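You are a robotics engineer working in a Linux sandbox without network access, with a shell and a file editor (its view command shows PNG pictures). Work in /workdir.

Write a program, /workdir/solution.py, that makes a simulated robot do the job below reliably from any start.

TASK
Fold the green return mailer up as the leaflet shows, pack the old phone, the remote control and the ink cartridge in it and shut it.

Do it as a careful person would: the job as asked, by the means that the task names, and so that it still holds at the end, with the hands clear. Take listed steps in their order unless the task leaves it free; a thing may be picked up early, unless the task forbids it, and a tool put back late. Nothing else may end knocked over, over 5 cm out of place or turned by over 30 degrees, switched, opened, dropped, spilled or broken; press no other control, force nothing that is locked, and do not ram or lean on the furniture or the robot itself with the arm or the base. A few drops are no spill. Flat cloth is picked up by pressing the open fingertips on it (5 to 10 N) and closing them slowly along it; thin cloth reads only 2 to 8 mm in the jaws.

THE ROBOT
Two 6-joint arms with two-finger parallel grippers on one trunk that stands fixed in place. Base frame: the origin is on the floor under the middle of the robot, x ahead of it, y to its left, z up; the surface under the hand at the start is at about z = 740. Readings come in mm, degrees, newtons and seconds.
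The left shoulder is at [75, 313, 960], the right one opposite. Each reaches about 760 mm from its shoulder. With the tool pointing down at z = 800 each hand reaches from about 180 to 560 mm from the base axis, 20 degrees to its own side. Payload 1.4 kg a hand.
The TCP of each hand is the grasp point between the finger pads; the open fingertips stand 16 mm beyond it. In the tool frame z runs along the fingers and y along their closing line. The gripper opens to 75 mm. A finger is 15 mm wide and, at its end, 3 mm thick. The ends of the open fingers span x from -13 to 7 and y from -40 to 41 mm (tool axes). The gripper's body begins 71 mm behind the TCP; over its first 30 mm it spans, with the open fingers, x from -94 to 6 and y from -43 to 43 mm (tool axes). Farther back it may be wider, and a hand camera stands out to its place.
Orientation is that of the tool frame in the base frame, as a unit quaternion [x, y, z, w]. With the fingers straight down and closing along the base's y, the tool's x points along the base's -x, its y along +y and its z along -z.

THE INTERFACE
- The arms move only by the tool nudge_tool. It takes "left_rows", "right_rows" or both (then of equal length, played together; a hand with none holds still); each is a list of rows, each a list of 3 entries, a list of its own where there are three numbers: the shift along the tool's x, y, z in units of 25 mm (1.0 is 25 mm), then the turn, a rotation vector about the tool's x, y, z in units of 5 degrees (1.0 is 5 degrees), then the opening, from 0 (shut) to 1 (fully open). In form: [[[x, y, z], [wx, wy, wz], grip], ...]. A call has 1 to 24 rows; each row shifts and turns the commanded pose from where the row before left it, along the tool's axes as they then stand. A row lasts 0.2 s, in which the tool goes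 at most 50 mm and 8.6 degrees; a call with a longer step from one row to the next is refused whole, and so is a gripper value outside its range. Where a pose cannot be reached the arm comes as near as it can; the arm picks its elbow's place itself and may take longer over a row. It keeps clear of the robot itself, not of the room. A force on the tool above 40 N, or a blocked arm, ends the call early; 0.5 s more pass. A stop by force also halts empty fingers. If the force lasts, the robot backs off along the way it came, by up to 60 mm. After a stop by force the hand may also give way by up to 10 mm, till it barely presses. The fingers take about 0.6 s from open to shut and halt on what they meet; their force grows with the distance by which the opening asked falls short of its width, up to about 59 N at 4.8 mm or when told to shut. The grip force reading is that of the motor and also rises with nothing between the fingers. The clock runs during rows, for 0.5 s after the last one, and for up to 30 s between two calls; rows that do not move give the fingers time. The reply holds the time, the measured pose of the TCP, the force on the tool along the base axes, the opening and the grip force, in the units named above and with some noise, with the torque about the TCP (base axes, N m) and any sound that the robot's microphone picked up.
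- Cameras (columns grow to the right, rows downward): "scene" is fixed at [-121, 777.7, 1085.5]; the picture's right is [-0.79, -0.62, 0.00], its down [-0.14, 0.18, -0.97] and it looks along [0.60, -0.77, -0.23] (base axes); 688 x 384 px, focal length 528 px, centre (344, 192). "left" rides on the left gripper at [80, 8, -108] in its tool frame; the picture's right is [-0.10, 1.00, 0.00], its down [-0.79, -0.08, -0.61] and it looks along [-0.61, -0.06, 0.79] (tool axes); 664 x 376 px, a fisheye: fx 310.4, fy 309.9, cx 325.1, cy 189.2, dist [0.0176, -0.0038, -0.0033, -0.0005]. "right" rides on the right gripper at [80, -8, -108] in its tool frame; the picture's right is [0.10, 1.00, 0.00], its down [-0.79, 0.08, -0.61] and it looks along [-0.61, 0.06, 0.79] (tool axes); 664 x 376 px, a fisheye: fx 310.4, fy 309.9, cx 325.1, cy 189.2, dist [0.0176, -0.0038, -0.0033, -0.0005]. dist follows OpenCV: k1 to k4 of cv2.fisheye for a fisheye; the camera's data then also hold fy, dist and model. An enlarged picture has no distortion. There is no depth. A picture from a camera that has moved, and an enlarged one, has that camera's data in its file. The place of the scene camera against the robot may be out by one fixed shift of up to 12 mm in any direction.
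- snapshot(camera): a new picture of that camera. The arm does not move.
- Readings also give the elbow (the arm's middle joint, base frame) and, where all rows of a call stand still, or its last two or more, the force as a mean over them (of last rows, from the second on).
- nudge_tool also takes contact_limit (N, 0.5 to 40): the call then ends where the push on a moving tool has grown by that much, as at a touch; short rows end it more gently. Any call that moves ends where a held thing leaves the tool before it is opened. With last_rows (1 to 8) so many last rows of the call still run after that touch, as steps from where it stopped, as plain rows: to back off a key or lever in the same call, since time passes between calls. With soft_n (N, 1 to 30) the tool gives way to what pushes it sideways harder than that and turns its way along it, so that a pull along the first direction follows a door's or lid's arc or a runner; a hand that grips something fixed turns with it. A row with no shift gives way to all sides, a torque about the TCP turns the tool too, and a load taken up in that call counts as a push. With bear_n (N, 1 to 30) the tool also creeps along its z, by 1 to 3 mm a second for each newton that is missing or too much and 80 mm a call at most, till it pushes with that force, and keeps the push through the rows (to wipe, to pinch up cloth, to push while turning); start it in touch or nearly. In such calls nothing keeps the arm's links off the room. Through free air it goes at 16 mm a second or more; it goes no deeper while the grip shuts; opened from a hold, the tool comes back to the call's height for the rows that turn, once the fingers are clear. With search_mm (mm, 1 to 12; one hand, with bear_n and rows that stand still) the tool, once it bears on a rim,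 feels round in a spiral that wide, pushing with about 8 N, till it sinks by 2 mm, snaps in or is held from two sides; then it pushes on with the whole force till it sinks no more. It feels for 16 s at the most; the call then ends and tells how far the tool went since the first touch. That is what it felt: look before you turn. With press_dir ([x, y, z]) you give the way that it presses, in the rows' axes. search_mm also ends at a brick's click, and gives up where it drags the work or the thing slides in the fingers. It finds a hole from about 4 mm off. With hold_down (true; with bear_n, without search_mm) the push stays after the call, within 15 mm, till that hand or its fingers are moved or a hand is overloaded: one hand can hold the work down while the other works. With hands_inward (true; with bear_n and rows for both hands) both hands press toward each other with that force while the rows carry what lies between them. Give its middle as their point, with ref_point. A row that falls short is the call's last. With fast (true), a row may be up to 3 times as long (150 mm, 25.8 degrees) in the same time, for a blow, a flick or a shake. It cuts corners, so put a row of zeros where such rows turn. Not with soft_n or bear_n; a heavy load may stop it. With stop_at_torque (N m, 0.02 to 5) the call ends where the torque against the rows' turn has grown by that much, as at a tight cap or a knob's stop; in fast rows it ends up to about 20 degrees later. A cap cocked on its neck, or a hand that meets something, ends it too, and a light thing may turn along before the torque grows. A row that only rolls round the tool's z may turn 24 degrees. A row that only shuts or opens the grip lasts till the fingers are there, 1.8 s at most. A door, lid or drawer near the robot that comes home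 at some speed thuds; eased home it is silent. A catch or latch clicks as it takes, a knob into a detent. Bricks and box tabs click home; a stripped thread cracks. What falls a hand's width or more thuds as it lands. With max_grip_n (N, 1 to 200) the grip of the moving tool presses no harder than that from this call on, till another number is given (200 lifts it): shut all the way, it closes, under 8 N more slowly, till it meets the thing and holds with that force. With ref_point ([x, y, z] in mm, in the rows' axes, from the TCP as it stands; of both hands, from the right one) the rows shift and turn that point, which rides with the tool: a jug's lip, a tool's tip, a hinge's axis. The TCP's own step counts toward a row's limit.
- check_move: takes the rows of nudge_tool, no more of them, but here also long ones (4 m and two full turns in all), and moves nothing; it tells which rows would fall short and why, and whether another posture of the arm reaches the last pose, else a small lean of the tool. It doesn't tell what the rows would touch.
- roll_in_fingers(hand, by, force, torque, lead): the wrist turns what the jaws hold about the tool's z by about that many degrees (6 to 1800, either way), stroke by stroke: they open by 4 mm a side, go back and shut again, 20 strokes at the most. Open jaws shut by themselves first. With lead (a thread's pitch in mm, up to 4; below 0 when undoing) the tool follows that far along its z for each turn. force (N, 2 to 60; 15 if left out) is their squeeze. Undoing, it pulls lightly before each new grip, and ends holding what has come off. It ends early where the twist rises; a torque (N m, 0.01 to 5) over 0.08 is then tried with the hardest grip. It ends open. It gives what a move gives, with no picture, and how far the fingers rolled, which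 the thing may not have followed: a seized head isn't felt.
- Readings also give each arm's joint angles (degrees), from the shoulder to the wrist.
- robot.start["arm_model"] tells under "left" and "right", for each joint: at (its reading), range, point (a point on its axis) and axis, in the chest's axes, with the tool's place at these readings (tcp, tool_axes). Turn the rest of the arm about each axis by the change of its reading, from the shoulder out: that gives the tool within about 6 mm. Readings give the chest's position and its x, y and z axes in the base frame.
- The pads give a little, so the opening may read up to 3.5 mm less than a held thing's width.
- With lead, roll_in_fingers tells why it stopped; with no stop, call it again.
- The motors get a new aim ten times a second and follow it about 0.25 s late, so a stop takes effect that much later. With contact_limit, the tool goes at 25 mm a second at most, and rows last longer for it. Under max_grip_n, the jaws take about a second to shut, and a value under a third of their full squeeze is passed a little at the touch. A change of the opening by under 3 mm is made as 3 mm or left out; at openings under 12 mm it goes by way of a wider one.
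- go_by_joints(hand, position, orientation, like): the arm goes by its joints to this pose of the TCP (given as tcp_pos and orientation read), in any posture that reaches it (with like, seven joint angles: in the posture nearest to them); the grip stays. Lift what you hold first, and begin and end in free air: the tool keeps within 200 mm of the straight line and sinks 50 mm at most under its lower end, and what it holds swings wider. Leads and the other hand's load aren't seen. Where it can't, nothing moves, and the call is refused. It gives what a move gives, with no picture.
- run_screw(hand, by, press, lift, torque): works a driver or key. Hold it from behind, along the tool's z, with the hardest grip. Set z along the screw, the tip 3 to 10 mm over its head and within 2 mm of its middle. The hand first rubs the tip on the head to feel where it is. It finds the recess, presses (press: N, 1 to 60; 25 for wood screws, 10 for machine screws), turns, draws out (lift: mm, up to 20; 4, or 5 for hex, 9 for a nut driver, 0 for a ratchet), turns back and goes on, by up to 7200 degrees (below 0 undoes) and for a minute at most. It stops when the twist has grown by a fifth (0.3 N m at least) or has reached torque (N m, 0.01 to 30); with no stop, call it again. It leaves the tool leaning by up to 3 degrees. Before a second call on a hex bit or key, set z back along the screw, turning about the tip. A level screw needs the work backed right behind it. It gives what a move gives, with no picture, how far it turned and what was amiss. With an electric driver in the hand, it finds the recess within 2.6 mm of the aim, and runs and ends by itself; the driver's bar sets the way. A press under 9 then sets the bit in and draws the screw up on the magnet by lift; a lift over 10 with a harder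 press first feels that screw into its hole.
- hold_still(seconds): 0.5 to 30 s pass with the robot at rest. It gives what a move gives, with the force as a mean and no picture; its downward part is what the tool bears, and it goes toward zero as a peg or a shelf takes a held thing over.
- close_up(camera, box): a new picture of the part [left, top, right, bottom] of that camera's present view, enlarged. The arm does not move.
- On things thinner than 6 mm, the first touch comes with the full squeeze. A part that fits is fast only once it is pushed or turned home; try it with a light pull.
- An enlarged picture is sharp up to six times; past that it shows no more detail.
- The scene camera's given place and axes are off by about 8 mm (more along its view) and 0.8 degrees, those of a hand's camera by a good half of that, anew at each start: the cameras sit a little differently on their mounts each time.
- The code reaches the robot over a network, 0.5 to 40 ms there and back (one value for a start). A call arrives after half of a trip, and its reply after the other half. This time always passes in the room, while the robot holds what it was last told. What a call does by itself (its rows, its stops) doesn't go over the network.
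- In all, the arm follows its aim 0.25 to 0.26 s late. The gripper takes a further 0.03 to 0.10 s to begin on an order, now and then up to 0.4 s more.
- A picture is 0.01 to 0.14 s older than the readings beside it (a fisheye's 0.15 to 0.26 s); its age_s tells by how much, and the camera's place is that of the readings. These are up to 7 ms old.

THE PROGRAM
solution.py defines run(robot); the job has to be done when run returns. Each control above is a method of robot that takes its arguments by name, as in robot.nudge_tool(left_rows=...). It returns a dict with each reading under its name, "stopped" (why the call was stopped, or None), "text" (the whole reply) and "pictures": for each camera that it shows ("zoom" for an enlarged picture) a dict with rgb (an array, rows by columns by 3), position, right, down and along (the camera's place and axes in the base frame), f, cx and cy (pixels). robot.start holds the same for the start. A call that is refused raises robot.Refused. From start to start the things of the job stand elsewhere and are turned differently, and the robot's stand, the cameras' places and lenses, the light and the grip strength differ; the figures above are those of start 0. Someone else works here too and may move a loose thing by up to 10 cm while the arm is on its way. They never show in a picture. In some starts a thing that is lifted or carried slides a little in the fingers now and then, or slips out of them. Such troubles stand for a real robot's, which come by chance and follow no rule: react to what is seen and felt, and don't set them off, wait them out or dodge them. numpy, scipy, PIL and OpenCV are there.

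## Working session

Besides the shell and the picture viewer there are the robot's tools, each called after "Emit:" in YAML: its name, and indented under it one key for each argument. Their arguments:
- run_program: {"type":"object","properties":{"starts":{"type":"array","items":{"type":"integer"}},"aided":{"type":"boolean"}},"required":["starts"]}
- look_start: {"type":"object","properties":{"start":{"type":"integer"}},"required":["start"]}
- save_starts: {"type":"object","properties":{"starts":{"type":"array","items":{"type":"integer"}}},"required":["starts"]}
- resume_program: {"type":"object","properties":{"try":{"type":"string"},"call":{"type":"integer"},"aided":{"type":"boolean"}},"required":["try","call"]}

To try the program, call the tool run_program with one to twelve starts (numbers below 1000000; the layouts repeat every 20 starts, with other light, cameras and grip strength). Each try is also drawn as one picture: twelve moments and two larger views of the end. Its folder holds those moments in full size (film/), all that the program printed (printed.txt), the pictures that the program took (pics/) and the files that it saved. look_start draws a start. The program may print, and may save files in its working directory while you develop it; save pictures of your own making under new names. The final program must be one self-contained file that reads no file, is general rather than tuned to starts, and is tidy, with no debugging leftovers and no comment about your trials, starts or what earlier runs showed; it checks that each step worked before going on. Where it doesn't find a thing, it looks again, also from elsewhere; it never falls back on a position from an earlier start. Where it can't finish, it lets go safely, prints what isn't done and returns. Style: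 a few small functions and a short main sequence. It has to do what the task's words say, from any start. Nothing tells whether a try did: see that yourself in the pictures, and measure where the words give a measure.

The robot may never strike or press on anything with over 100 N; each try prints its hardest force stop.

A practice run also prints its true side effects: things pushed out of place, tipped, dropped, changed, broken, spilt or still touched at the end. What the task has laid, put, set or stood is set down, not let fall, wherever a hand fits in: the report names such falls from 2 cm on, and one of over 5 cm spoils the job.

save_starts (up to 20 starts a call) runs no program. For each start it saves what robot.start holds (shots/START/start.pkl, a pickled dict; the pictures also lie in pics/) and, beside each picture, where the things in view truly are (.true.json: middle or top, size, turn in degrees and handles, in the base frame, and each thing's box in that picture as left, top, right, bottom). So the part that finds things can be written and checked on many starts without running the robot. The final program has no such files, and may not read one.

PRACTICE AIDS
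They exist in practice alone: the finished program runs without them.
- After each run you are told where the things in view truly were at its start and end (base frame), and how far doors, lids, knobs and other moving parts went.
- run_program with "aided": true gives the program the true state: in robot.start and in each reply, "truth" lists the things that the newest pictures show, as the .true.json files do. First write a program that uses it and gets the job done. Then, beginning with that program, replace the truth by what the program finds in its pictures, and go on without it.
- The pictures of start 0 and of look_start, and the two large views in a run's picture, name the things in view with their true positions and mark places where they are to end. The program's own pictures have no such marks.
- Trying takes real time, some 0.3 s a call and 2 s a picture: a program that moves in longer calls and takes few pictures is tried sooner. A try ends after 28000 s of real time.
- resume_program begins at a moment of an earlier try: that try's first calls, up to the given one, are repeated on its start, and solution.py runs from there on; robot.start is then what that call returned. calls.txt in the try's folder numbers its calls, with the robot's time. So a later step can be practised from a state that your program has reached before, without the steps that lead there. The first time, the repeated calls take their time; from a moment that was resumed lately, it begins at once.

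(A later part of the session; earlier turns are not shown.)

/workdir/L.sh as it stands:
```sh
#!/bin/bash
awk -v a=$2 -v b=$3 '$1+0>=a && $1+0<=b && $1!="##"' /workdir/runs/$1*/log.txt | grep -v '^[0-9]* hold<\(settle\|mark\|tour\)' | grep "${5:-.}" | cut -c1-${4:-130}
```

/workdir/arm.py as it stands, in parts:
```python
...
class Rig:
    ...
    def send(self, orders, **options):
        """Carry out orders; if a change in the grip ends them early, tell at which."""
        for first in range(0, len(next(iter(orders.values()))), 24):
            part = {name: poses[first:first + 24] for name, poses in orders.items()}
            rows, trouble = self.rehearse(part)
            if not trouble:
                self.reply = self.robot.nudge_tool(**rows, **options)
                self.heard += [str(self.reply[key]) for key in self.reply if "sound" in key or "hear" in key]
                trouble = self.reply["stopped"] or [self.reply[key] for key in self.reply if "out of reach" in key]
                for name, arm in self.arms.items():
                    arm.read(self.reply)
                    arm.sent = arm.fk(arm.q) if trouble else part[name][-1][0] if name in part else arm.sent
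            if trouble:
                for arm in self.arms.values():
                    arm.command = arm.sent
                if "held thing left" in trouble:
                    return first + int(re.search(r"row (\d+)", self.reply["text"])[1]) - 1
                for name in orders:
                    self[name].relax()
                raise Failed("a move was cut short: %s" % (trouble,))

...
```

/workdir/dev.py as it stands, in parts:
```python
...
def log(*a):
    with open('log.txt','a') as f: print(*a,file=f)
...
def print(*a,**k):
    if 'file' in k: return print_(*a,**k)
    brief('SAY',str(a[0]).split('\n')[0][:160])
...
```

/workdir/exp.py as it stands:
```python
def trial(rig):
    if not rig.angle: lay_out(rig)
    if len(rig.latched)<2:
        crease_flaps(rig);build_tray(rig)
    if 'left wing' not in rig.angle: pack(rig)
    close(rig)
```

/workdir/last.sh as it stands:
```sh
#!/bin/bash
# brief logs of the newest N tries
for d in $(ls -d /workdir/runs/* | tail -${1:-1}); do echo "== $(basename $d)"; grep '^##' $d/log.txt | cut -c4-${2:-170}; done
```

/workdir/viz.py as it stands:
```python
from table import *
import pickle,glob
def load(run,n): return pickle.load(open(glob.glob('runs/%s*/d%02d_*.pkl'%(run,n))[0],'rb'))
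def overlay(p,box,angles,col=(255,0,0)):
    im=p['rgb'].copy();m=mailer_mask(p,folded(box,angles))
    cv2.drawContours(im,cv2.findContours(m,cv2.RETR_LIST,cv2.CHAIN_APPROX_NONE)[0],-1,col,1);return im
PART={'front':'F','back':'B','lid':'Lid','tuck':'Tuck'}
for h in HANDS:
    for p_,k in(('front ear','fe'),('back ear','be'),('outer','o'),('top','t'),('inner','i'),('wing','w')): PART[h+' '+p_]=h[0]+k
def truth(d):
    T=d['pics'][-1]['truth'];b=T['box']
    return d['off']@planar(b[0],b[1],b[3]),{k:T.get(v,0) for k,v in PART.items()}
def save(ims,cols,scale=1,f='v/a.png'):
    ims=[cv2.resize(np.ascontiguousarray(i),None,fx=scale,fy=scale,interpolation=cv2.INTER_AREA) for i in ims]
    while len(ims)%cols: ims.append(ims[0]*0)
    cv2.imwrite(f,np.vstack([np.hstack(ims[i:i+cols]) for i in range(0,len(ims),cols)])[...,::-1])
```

```bash
cd /workdir; ./last.sh 4 150 | grep -v "^END" | sed 's/crease_flaps/cf/; s/build_side<build_tray/bs/; s/a move was cut short: //'
```

```text
== 075_start51
survey n8 [387 -60 -36] off [ 3.9 -3.8 -0.8] max 2.1 rms 0.88 tips 0.5
plan [348.   0.] edge 336
60 lay_out [364 -8 -10] e0.8,1.0,0.3 q0.98 
84 lay_out [354 -2 -4] e0.3,0.9,0.3 q0.98 
105 lay_out [350 0 -1] e-0.3,0.8,0.8 q0.98 
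survey n16 [346 2 -1] off [ 1.4 -1.   0.5] max 5.3 rms 1.51 tips 0.9
SAY folding the front wall: the flap did not come up
198 cf [347 2 -1] e1.5,1.0,-1.5 q0.98 F=1/6
288 cf [345 1 -2] e-0.0,-1.0,-0.0 q0.97 F=84/84
352 cf [344 2 -2] e-0.5,-1.0,-1.0 q0.97 lbe=86/91
416 cf [346 0 -2] e-0.5,-3.0,-0.0 q0.97 rbe=88/88
466 cf [344 2 -2] e0.0,-1.0,-1.0 q0.97 
516 cf [341 0 -2] e0.0,-2.5,-0.5 q0.97 
584 cf [341 -6 -2] e-0.1,-1.0,-1.0 q0.97 lo=26/26 li=32/31
651 cf [341 0 -2] e-0.0,0.5,-1.0 q0.96 ro=26/26 ri=31/30 lo=30/26 lfe=84/88
692 bs [363 0 -2] e-0.3,-3.5,0.5 q0.95 lo=27/25 li=28/30 lfe=84/88
763 build_tray [365 -3 -3] e-0.4,-1.5,0.0 q0.96 B=90/91 lo=90/90 li=93/89 ri=25/30 lfe=84/90
778 bs [366 0 -3] e1.6,4.5,0.0 q0.92 ro=23/24 ri=30/30 lfe=84/90
856 build_tray [377 5 -2] e1.7,1.4,-1.0 q0.93 B=91/89 ro=89/90 ri=93/92 lfe=84/90
things 6  phon[658 -291] e4,-13,5 cont[495 245] e8,-0,-0 cart[620 208] e9,-1,-3
things 1  phon[654 -280] e-0,-2,1 phon[770 -270] e116,8,18
things 1  phon[311 -236] e3,5,-0
SAY packing: the thing slipped out
924 pack [378 3 -3] e2.2,-0.1,-2.0 q0.93 lfe=84/90
things 6  cont[496 246] e9,0,-0 cart[622 208] e12,-1,-1 phon[306 -240] e-1,-4,4
things 1  phon[370 -198] e3,3,-0
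SAY packing: the thing is not where it was seen
951 pack [378 3 -3] e2.2,-0.1,-2.0 q0.94 lfe=84/90
things 6  cont[495 245] e8,-0,-0 phon[364 -208] e-2,-6,-0 cart[624 208] e13,-1,-3
983 place_tray<fetch [354 16 -2] e3.2,-1.0,-2.0 q0.94 lfe=84/90
things 1  phon[368 -198] e2,4,-0
things 1  phon[310 -236] e2,-2,-1
1038 pack [353 18 -1] e1.7,0.5,-1.0 q0.93 lfe=84/90
things 6  cont[494 245] e6,-0,-0 cart[620 206] e9,-3,-3
things 1  cart[618 206] e8,-4,-1 cont[490 244] e3,-1,-0 cart[854 74] e244,-135,-15
things 1  cont[314 264] e4,3,1
1113 pack [353 18 -1] e1.7,-0.5,-1.0 q0.92 lfe=84/90
things 6  cart[622 208] e12,-1,-3
things 1  cart[612 206] e1,-3,-1 cart[850 76] e240,-133,-15
things 1  cart[314 264] e3,2,-0
1189 pack [353 17 -1] e1.7,-1.0,-1.0 q0.91 lfe=84/90
things 6 
1225 place_tray<close [367 -38 0] e-0.7,-2.7,-1.5 q0.90 lfe=84/90
1284 close [373 -36 -2] e-0.7,-0.7,-1.0 q0.91 lw=90/93 lfe=84/90
1342 close [380 -36 -1] e-0.2,-1.8,-0.5 q0.92 rw=77/90 lfe=84/90
1402 close [380 -34 -2] e1.8,-1.8,-1.0 q0.93 Lid=2/2 Tuck=59/61 rw=77/90 lfe=84/90
1420 place_tray<close [367 -40 0] e0.3,-2.2,0.0 q0.92 Tuck=56/64 rw=77/90 lw=86/93 lfe=84/90
1468 close [359 -41 4] e0.3,-1.1,-1.0 q0.92 Lid=85/91 Tuck=92/88 rw=77/90 lw=86/93 lfe=84/90
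1523 close [339 -160 2] e-2.7,-1.0,0.0 q0.93 Lid=86/91 Tuck=92/88 rw=77/89 lw=86/92 lfe=84/90
== 075_start52
survey n8 [251 9 0] off [1.8 1.9 0.7] max 2.7 rms 0.81 tips 0.8
plan [336. -16.] edge 340
57 lay_out [325 -14 0] e-0.1,-1.8,-0.2 q0.97 
79 lay_out [332 -17 1] e-0.6,-1.9,0.3 q0.97 
survey n15 [332 -16 1] off [0.8 2.5 0.8] max 5.4 rms 1.40 tips 1.9
220 cf [334 -16 2] e2.0,-0.5,-0.0 q0.97 F=82/82
283 cf [333 -16 2] e1.0,-0.5,-0.0 q0.97 lbe=86/90
SAY folding the right back ear: the flap did not come up
318 cf [333 -18 2] e1.5,-0.0,-0.0 q0.97 rbe=-2/0
379 cf [334 -18 2] e0.5,-1.0,-0.0 q0.97 rbe=90/89
431 cf [333 -16 2] e1.0,0.0,-0.5 q0.97 
482 cf [331 -16 2] e1.0,1.0,-0.0 q0.97 
550 cf [331 -20 2] e2.4,1.5,-0.5 q0.96 lo=32/27 li=13/32 lbe=94/89
618 cf [329 -21 2] e1.0,-3.4,0.5 q0.96 ro=36/27 ri=60/31 lo=36/26 li=10/31
658 bs [359 -24 2] e-0.9,-1.2,-0.5 q0.92 ro=36/26 ri=12/31 lo=34/24 li=9/31
! latch<build_side ['stopped in row 4 (right hand): the force on the tool passed its limit at 44 N (the reading']
SAY rolling the right side: stopped in row 4 (right hand): the force on the tool passed its limit at 44 N (the readings are f
715 build_tray [339 -44 14] e-5.1,-5.0,-0.5 q0.91 B=33/40 ro=75/51 ri=86/72 lo=31/24 li=6/31 F=80/75
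752 bs [334 -55 14] e1.2,-8.0,0.5 q0.92 ro=51/48 ri=94/73 B=76/63 lo=35/24 li=7/31 lbe=84/92
! latch<build_side ['stopped in row 4 (right hand): the force on the tool passed its limit at 46 N (the reading']
SAY rolling the right side: stopped in row 4 (right hand): the force on the tool passed its limit at 46 N (the readings are f
792 build_tray [337 -48 14] e3.2,-0.5,-0.0 q0.94 B=44/44 ro=50/51 ri=109/72 lo=37/24 li=6/31 rbe=88/81
809 bs [369 -46 13] e3.2,1.2,-1.0 q0.91 ro=48/51 ri=109/72 lo=34/24 li=6/31
! latch<build_side ['stopped in row 3 (right hand): the force on the tool passed its limit at 42 N (the reading']
SAY rolling the right side: stopped in row 3 (right hand): the force on the tool passed its limit at 42 N (the readings are f
860 build_tray [459 -77 58] e1.7,0.8,0.0 q0.91 B=43/43 ro=44/74 ri=33/60 li=18/24 rbe=96/89 lbe=83/70
SAY rolling the right side: the left hand cannot reach [308.   4. 798.]
895 build_tray [369 -94 59] e-2.8,-10.9,0.0 q0.94 B=36/44 ro=42/42 ri=55/60 lo=32/24 li=18/32 rbe=94/88 lbe=83/76
FAILED rolling the right side [('build_tray', 1203), ('attempt', 785), ('check', 23)]
== 075_start53
survey n8 [364 -59 18] off [ 6.9 -3.6  0.4] max 2.7 rms 1.02 tips 0.9
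plan [348.   0.] edge 332
57 lay_out [349 -7 2] e-0.5,-0.2,0.1 q0.98 
survey n16 [346 -6 2] off [ 3.1 -3.   0.3] max 4.8 rms 1.41 tips 2.3
204 cf [347 -6 3] e-1.0,-0.0,-0.0 q0.98 F=83/82
264 cf [347 -5 3] e-0.5,0.5,-1.0 q0.97 lbe=88/88
326 cf [350 -4 4] e0.0,0.5,-0.5 q0.97 rbe=86/88
376 cf [348 -4 5] e0.0,0.5,-0.5 q0.97 
428 cf [347 -4 4] e0.0,1.0,-0.5 q0.97 
496 cf [347 -11 5] e-0.0,-0.0,-0.5 q0.97 lo=26/26 li=33/34
564 cf [345 -7 4] e0.0,-2.0,-0.0 q0.96 ro=27/26 ri=28/31 lo=32/25 li=24/33
603 bs [366 -9 5] e1.0,1.0,-1.0 q0.93 ro=26/25 ri=30/31 lo=30/24 li=24/33 rfe=85/89
678 build_tray [368 -5 6] e1.0,1.5,-0.5 q0.95 B=90/91 ro=90/90 ri=93/90 lo=30/24 li=25/33 rfe=85/90
692 bs [368 -1 7] e0.5,1.5,0.5 q0.94 lo=30/24 li=26/33 rfe=85/90
760 build_tray [375 -8 5] e2.0,-0.5,0.0 q0.94 B=89/89 lo=90/90 li=93/99 rfe=85/90 lt=87/80
things 6  phon[610 -298] e8,-12,-3 cont[624 174] e9,-3,-1 cart[764 268] e18,5,-5
things 1  phon[604 -290] e2,-4,-0 phon[786 -240] e185,47,65
things 1 
SAY packing: the thing is not where it was seen
811 pack [375 -8 5] e1.5,-0.5,-0.0 q0.94 li=93/99 rfe=85/90 lt=87/80
things 6  cont[626 174] e10,-3,-1 phon[652 -330] e7,-12,-6 cart[758 266] e13,3,-2
things 1  phon[650 -326] e5,-7,-2 phon[754 -206] e110,113,-26 phon[784 -240] e139,78,57 phon[828 -248] e183,70,64
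things 1  phon[314 -250] e1,-0,-0
890 pack [374 -9 6] e2.0,-1.0,0.5 q0.93 li=93/99 rfe=85/90 lt=87/80
things 6  cont[626 176] e10,-2,-4 cart[758 266] e13,3,-2
things 1  cont[614 176] e-1,-2,-3 cart[752 264] e6,1,-2
things 1  cont[316 236] e3,2,0 phon[219 6] e-169,23,-6
967 pack [374 -9 6] e1.5,-0.5,0.5 q0.92 li=93/99 rfe=85/90 lt=87/80
things 6  cart[760 266] e14,3,-4
things 1  cart[740 262] e-6,-1,2 cart[762 108] e17,-155,26
things 1  cart[328 236] e5,1,-1 phon[218 6] e-171,23,-5
1045 pack [374 -8 6] e1.5,0.5,0.5 q0.91 li=93/99 rfe=85/90 lt=87/80
things 6  phon[186 -220] e-203,-203,-73 cart[188 340] e-199,354,34
1080 place_tray<fetch [350 3 0] e0.5,-0.1,-0.3 q0.92 li=93/99 F=94/90 rfe=85/90 lt=87/80
SAY packing: [('right', '7, 8', "row 7: the arm would meet the robot's body; short by 29.0 mm and 4.0 degrees; no clear postu
1082 pack [350 3 0] e0.5,-0.1,-0.3 q0.92 li=93/99 rfe=85/90 lt=87/80
things 6 
1117 place_tray<close [368 -34 1] e0.8,-1.7,-0.3 q0.91 li=93/99 rfe=85/90 lt=87/80
1175 close [376 -34 2] e2.8,-0.7,0.2 q0.92 lw=74/91 li=93/100 rfe=85/90 lt=87/80
1235 close [382 -36 2] e0.7,-1.7,0.2 q0.92 rw=82/92 lw=74/91 li=93/100 rfe=85/90 lt=87/80
1295 close [380 -34 0] e1.3,-1.7,0.2 q0.92 Lid=0/2 Tuck=58/59 rw=84/92 lw=76/91 li=93/100 rfe=85/90 lt=87/80
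1315 place_tray<close [366 -37 0] e0.7,-1.1,0.2 q0.93 Lid=-4/2 rw=82/92 lw=80/91 li=93/100 rfe=85/90 lt=87/80
1365 close [356 -35 6] e-0.3,-0.1,0.2 q0.92 Lid=92/91 Tuck=85/88 rw=82/92 lw=80/91 li=93/100 rfe=85/90 lt=87/79
== 075_start56
survey n8 [379 -147 17] off [4.6 9.9 1.3] max 2.8 rms 0.92 tips 0.7
plan [340. -64.] edge 248
59 lay_out [344 -78 4] e-2.0,-0.7,0.2 q0.98 
78 lay_out [340 -68 0] e-1.8,-2.6,0.2 q0.98 
survey n15 [339 -66 1] off [-0.1  8.8  1.7] max 6.4 rms 1.57 tips 1.6
221 cf [337 -65 1] e0.5,2.1,-0.5 q0.98 F=83/82
285 cf [337 -65 1] e-0.0,1.1,-0.5 q0.98 lbe=90/90
349 cf [342 -64 1] e0.6,0.4,0.0 q0.98 rbe=87/89
400 cf [341 -63 1] e0.1,0.9,-0.5 q0.98 
452 cf [339 -63 1] e0.6,1.5,0.0 q0.98 
516 cf [336 -58 1] e0.7,1.1,-0.5 q0.97 lo=36/36 li=24/23
582 cf [335 -57 1] e-0.7,0.1,0.0 q0.96 ro=26/25 ri=32/32
620 bs [359 -51 1] e-0.2,6.6,-1.0 q0.94 ro=24/25 ri=30/32
! latch<build_side ['stopped in row 3 (right hand): the force on the tool passed its limit at 41 N (the reading']
SAY rolling the right side: stopped in row 3 (right hand): the force on the tool passed its limit at 41 N (the readings are f
676 build_tray [367 -51 1] e-1.5,0.3,0.0 q0.94 B=30/41 ro=81/51 ri=84/68 rbe=88/79
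716 bs [353 -53 -3] e-2.0,2.2,0.0 q0.94 ro=48/49 ri=84/73 lo=38/32 lbe=86/93
! latch<build_side ['stopped in row 3 (right hand): the force on the tool passed its limit at 42 N (the reading']
SAY rolling the right side: stopped in row 3 (right hand): the force on the tool passed its limit at 42 N (the readings are f
769 build_tray [360 -52 -3] e-2.5,2.9,0.0 q0.93 B=29/39 ro=71/51 ri=93/70 lbe=86/90
804 bs [344 -60 0] e9.6,-15.2,3.0 q0.92 ro=83/40 ri=93/74 B=78/65 lo=43/31 lbe=86/91 F=72/82
! roll<build_side ['stopped in row 3 (right hand): the force on the tool passed its limit at 48 N (the reading']
SAY rolling the right side: stopped in row 3 (right hand): the force on the tool passed its limit at 48 N (the readings are f
839 build_tray [347 -38 -3] e-2.2,-0.7,1.0 q0.93 B=30/40 ro=79/53 ri=75/74 lbe=81/90 F=75/79
SAY rolling the right side: the back wall's ear slipped away
863 build_tray [309 4 -7] e0.5,0.0,0.5 q0.98 B=44/43 ro=15/13 ri=85/73 lbe=81/90
FAILED rolling the right side [('build_tray', 1203), ('attempt', 785), ('check', 23)]
```

```bash
cd /workdir && for r in 52:676:712 56:640:672 53:626:665 51:715:750; do IFS=: read a b c <<<$r; echo == $a; ./L.sh 075_start$a $b $c 150 'latch\|squeeze' | sed -E 's/ [LR]\[[-0-9 ]*\] o\[[-0-9 ]*\] w(1\.9|2\.2)//; s/latch<build_side//' | awk '!/box|rt=|lt=|click/ && NR%2==0 {next} {print}'; done
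```

```text
== 52
681  R[4 -88 17] o[-11 6 -2] w12.2 rt=56
683  L[41 98 44] o[-6 3 3] w2.1 R[5 -90 16] o[-10 5 -1] w11.8 rt=64 ri=113
685  R[6 -90 15] o[-9 4 4] w12.0 rt=69 ri=109
686  L[40 98 44] o[-6 3 2] w2.1 R[6 -90 15] o[-9 4 4] w12.0 
688  L[41 98 44] o[-6 3 2] w2.1 R[6 -91 15] o[-9 4 4] w12.0 f[-6 -2 28] 
690  R[6 -91 15] o[-9 3 4] w11.1 f[-7 -3 28] 
692  R[4 -92 12] o[-10 2 0] w11.1 f[-8 -2 33] 
693  L[41 98 44] o[-6 3 2] w2.1 R[4 -92 12] o[-10 2 0] w11.1 f[-7 -3 33] box=[359 -22 741 1 0]
694  R[4 -92 11] o[-10 2 0] w11.1 f[-6 -2 34] 
696  R[3 -92 11] o[-12 2 0] w11.1 f[-5 -4 38] 
699  L[42 99 45] o[0 0 0] w2.1 R[8 -87 16] o[0 0 0] w18.3 
== 56
646  R[2 -92 17] o[-12 2 -2] w12.4 
648  R[4 -94 15] o[-11 1 4] w12.2 rt=70 ri=108
649  R[4 -94 15] o[-11 1 4] w12.2 
651  R[3 -94 14] o[-11 0 2] w12.2 f[-7 -3 29] 
652 squeeze<latch R[3 -95 14] o[-11 0 2] w9.2 f[-8 -3 27] rt=72
654  R[4 -94 14] o[-11 0 2] w9.2 f[-8 -4 30] 
656  R[2 -95 11] o[-12 -1 0] w8.9 f[-6 -4 34] rt=73
658  R[2 -95 11] o[-13 -1 0] w8.9 f[-6 -3 36] rt=75
660  R[5 -94 14] o[0 0 0] w8.9 rt=78
== 53
632  R[2 -91 17] o[-12 4 -2] w12.2 
633  R[4 -93 15] o[-10 2 4] w12.0 rt=65 ri=112
634  L[37 96 42] o[-4 4 1] w2.1 R[4 -93 15] o[-10 2 4] w12.0 
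635  R[4 -93 15] o[-10 1 4] w12.0 f[-7 -3 28] rt=69 ri=109
636  L[37 96 42] o[-4 4 1] w2.1 R[4 -93 15] o[-10 1 3] w12.0 f[-7 -2 28] 
639  R[5 -94 15] o[-10 0 4] w9.0 f[-7 -4 27] rt=71
641  R[3 -96 11] o[-12 -1 0] w9.0 f[-6 -3 31] 
642  L[37 97 42] o[-4 5 1] w2.1 R[3 -96 11] o[-12 -1 0] w9.0 f[-7 -3 30] rt=73
643  R[2 -96 10] o[-12 -1 -1] w9.0 f[-5 -2 33] ri=106
644  L[37 97 42] o[-4 5 1] w2.1 R[2 -96 10] o[-12 -1 -1] w9.0 f[-5 -2 34] rt=76
645  R[1 -97 9] o[-13 -2 -2] w9.0 f[-6 -2 36] rt=78 ri=102
646  L[37 97 42] o[-4 5 1] w2.1 R[2 -97 9] o[-13 -2 -2] w9.0 f[-5 -2 36] rt=79 ri=101
647  L[37 97 42] o[-4 5 1] w2.1 R[3 -94 9] o[-12 0 -2] w13.0 f[-7 -1 34] rt=88 ri=93 click, click
648  R[3 -94 9] o[-11 0 -2] w13.0 f[-6 -2 35] rt=89 ri=91
649  L[37 97 42] o[-4 5 1] w2.1 R[3 -94 9] o[-11 0 -2] w13.0 f[-6 -2 34] 
651  L[37 97 42] o[-4 5 1] w2.1 R[4 -94 9] o[-11 0 -2] w13.0 f[-7 -2 33] 
662  L[37 97 42] o[-4 5 1] w2.1 R[9 -93 18] o[-6 2 -1] w13.0 
664 let_go<latch L[37 97 42] o[-4 5 1] w2.1 R[9 -93 18] o[0 0 0] w31.1 
== 51
717  L[2 92 17] o[-12 -2 -2] w10.8 lt=58
718  L[4 94 16] o[-11 0 5] w10.5 li=111 lt=68
719  L[4 94 16] o[-10 0 5] w10.5 R[37 -95 41] o[-6 -5 -1] w2.1 
721  L[4 94 16] o[-11 0 4] w10.8 f[-8 5 29] R[37 -95 41] o[-6 -5 -1] w2.1 
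724  L[4 95 16] o[-10 0 4] w8.8 f[-6 3 28] 
725  L[4 95 16] o[-10 0 4] w8.8 f[-6 4 28] R[37 -95 41] o[-6 -5 -1] w2.1 lt=70
726  L[2 96 12] o[-12 2 1] w8.8 f[-6 4 33] 
728  L[2 96 11] o[-12 2 0] w8.8 f[-5 4 36] 
730  L[1 95 11] o[-13 1 0] w8.8 f[-6 5 38] lt=72
732  L[3 95 10] o[-11 0 -2] w12.9 f[-6 4 34] R[37 -95 41] o[-6 -5 0] w2.1 li=89 lt=91 click, click
734  L[3 95 10] o[-11 0 -2] w12.9 f[-6 3 34] R[37 -96 41] o[-6 -5 0] w2.1 
736  L[4 95 10] o[-11 0 -1] w12.9 f[-7 2 34] R[37 -96 41] o[-6 -5 0] w2.1 
747  L[9 94 18] o[-6 -1 -2] w12.6 R[37 -96 41] o[-6 -5 0] w2.1 
750 let_go<latch L[8 93 18] o[-1 -1 0] w30.8 R[37 -96 41] o[-6 -5 0] w2.1 
```

```bash
cd /workdir; ./L.sh 075_start53 775 806 140 'tow\|hover' | sed -E 's/L\[[-0-9 ]*\] o\[[-0-9 ]*\] w[0-9.]+ //' | cut -d' ' -f1,3-; echo; ./L.sh 075_start51 172 190 120 'prise' | cut -d' ' -f1,3-; ./L.sh 075_start52 292 310 120 prise | cut -d' ' -f1,3-; ./L.sh 075_start51 895 916 140 'pick\|lay_in' | cut -d' ' -f1,3-
```

```text
778 R[201 -311 68] o[-5 -1 -10] w74.5 
779 R[203 -312 70] o[-3 -1 -8] w74.5 
786 R[203 -313 70] o[-3 -2 -8] w0.0 
787 R[200 -303 20] o[-2 0 -3] w0.0 phon=[640 -317 748 -69 0]
790 R[202 -301 18] o[0 1 1] w0.0 
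791 R[200 -301 13] o[-2 1 -4] w0.0 
792 R[200 -301 13] o[-1 1 -4] w0.0 
799 R[-99 -239 10] o[-20 0 -6] w0.0 
800 R[-98 -239 10] o[-20 0 -6] w0.0 
801 R[-74 -237 74] o[4 2 -1] w0.0 
803 R[-88 -238 64] o[-10 1 1] w74.8 
803 R[-80 -237 62] o[-2 2 -1] w74.8 

172 L[-99 39 6] o[-1 0 -1] w74.9 
173 L[-98 40 6] o[0 1 -1] w74.9 
174 L[-98 39 6] o[0 0 -1] w74.9 
175 L[-99 40 5] o[-1 1 4] w74.9 
176 L[-100 39 3] o[-2 0 3] w74.5 f[-2 -2 21] 
183 L[-97 39 3] o[1 0 2] w67.5 f[-2 -2 21] 
184 L[-97 39 3] o[1 0 2] w67.5 f[0 -2 20] 
190 L[-98 39 3] o[1 0 3] w67.2 f[0 -2 18] 
292 L[-5 249 221] o[0 -1 1] w74.8 R[86 -124 7] o[-2 1 -2] w57.3 
293 R[87 -125 8] o[-1 0 -1] w57.3 
294 R[88 -125 8] o[0 0 -1] w57.3 
295 R[87 -125 4] o[-1 0 1] w57.3 
296 R[86 -126 3] o[-2 0 0] w57.3 f[0 2 19] 
298 R[86 -127 3] o[-2 -1 0] w44.3 f[1 0 21] box=[331 -20 742 1 0]
299 R[86 -126 3] o[-2 -3 0] w44.3 f[-3 -4 17] 
305 R[85 -128 3] o[-2 -4 0] w41.2 f[-3 -4 18] 
307 R[86 -127 6] o[-2 -6 1] w41.2 f[-3 -6 18] rbe=6
310 R[86 -119 14] o[-2 -1 0] w34.9 f[-3 -5 17] rbe=-0
902 L[-63 249 219] o[0 0 -1] w74.9 R[-54 -246 60] o[-4 1 -3] w74.9 
906 R[-66 -243 33] o[-6 -2 0] w74.9 
907 L[-63 249 219] o[0 0 -1] w74.9 R[-62 -242 32] o[-2 0 -1] w74.9 
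908 R[-62 -243 32] o[-2 -1 -1] w74.9 
909 R[-58 -241 34] o[2 1 1] w74.9 
910 R[-63 -243 2] o[-4 -1 -1] w74.9 
913 R[-62 -243 2] o[-2 -1 -1] w43.4 
914 R[-56 -240 23] o[3 1 0] w44.4 phon=[313 -237 750 67 6]
916 R[-54 -241 25] o[-30 -6 1] w0.0 phon=[311 -236 748 67 0]
916 L[-63 248 219] o[0 0 -1] w74.9 R[-56 -241 21] o[-6 -1 -2] w0.0 
```

```bash
cd /workdir && python3 - <<'E'
from viz import *
ims=[]
d=load('075_start51',len(glob.glob('runs/075_start51/d*.pkl'))-1);B,A=truth(d)
for p in d['pics'][-2:]: ims.append(overlay(p,B,A)[20:260,170:490])
d=load('075_start52',13);B,A=truth(d)
ims.append(overlay(d['pics'][-2],B,A)[20:260,170:490]);ims.append(overlay(d['pics'][-1],B,A)[20:260,170:490])
save(ims,4,1.0)
E
```

```text
Traceback (most recent call last):
  File "<stdin>", line 6, in <module>
IndexError: list index out of range
```

View /workdir/v/a.png

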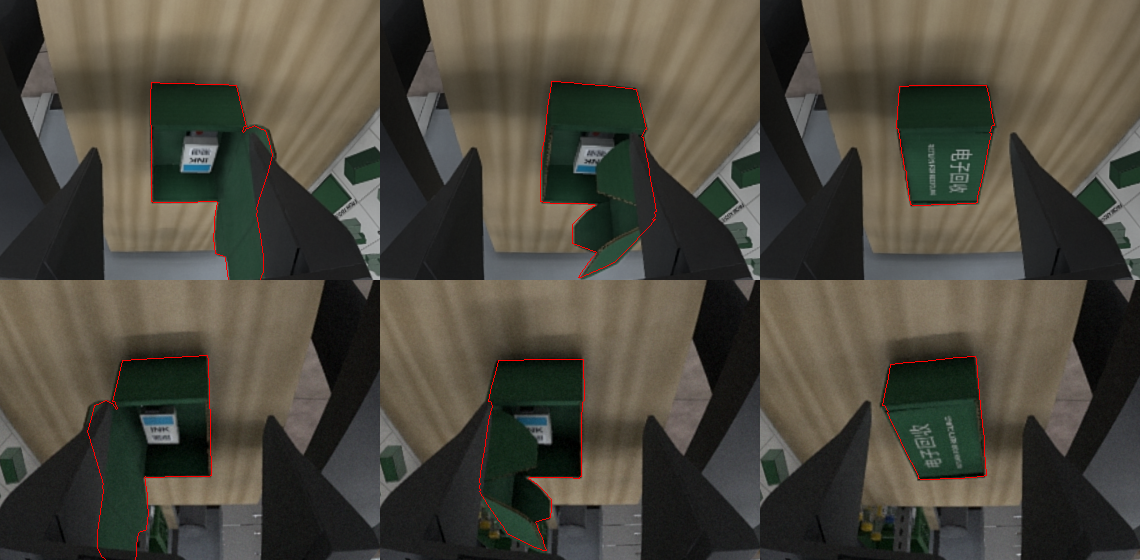

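```bash
cd /workdir && cat > pr.py <<'E'
import re,glob,sys
def pr(run):
  for f in sorted(glob.glob('runs/%s*/log.txt'%run)):
    L=[l for l in open(f) if not l.startswith('##')];out=[]
    for i,l in enumerate(L):
        if 'squeeze<prise' in l and 'squeeze<prise' in L[i+2] if i+2<len(L) else 0:
            h=re.search(r' ([LR])\[',l)[1];o=h+l.split()[0]+' '
            z=re.search(r'\[(\S+) (\S+) (\S+)\] o\[(\S+) (\S+) (\S+)\]',l);o+='u%s z%s '%(z[1],z[3])
            for k in L[i-1:i+5]:
                m=re.search(h+r'\[.*?\] o\[.*?\] w([\d.]+)',k);a=re.findall(r'\b(?:F|[lr]be|[lr]i)=(-?\d+)',k)
                o+=(m[1] if m else '?')+('(%s)'%a[0] if a else '')+' '
            out.append(o)
    print(f[5:16],'\n  '+'\n  '.join(out))
E
python3 -c "
from pr import *
pr('075')"; ls runs/075_start52/d*; python3 - <<'E'
from viz import *
ims=[]
d=load('075_start51',len(glob.glob('runs/075_start51/d*.pkl'))-1);B,A=truth(d)
for p in d['pics'][-2:]: ims.append(overlay(p,B,A)[20:260,170:490])
d=load('075_start52',12);B,A=truth(d)
for p in d['pics'][-2:]: ims.append(overlay(p,B,A)[0:240,170:490])
save(ims,4,1.0)
E
```

```text
075_start51 
  L183 u-97 z3 74.5 67.5 67.5 67.2 67.2(6) 53.5(4) 
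  L216 u-97 z3 74.9 71.0 71.0 70.3 70.3(11) 68.6(40) 
  L306 u85 z2 57.0 45.1 45.1 45.1 45.1(6) 44.1(34) 
  R370 u86 z1 56.0 45.5 45.5 45.5 45.5(5) 45.5(33) 
  L534 u5 z1 74.5 64.0 64.0 64.0 64.0(6) 64.0(37) 
  R602 u5 z0 74.5 64.8 64.8 64.8 64.8(6) 64.8(36) 
075_start52 
  R151 u-99 z2 ? 65.7 65.5 65.5 65.5(6) 65.5(33) 
  L237 u84 z2 55.4 44.3 44.3 43.7 43.7(6) 43.7(34) 
  R298 u86 z3 57.3 44.3 44.3 41.2 41.2(6) 34.9(-0) 
  R332 u86 z3 55.4 45.6 45.6 45.6 45.6(5) 44.5(34) 
  L500 u7 z1 74.5 64.9 64.9 64.9 64.7(6) 64.7(37) 
  R568 u7 z1 74.8 65.1 65.1 65.1 65.1(6) 65.1(36) 
075_start53 
  R135 u-95 z2 74.8 67.2 67.2 66.8 66.8(3) 66.6(31) 
  L218 u85 z2 55.9 46.0 46.0 46.0 46.0(5) 45.8(34) 
  R280 u84 z2 56.9 44.9 44.9 44.9 44.9(6) 44.9(34) 
  L446 u7 z1 74.5 64.3 64.3 64.0 64.0(6) 63.8(37) 
  R514 u7 z1 74.8 64.0 64.0 64.0 64.0(6) 63.6(37) 
075_start56 
  R150 u-100 z2 74.8 64.8 64.8 64.5 64.5(5) 64.5(33) 
  L239 u82 z1 55.9 45.9 45.9 45.9 45.9(5) 45.9(34) 
  R303 u82 z3 55.6 45.4 45.4 45.4 45.4(5) 45.4(34) 
  L467 u5 z0 74.2 63.5 63.5 61.0 61.0(6) 61.0(37) 
  R532 u6 z1 74.8 63.7 63.7 62.1 62.1(6) 62.1(37) 
runs/075_start52/d01_survey.pkl
runs/075_start52/d02_track.pkl
runs/075_start52/d03_track.pkl
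runs/075_start52/d04_survey.pkl
runs/075_start52/d05_track.pkl
runs/075_start52/d06_track.pkl
runs/075_start52/d07_track.pkl
runs/075_start52/d08_track.pkl
runs/075_start52/d09_track.pkl
runs/075_start52/d10_track.pkl
runs/075_start52/d11_track.pkl
runs/075_start52/d12_track.pkl
runs/075_start52/d13_track.pkl
runs/075_start52/d14_track.pkl
runs/075_start52/d15_track.pkl
runs/075_start52/d16_track.pkl
runs/075_start52/d17_track.pkl
runs/075_start52/d18_track.pkl
runs/075_start52/d19_track.pkl
```

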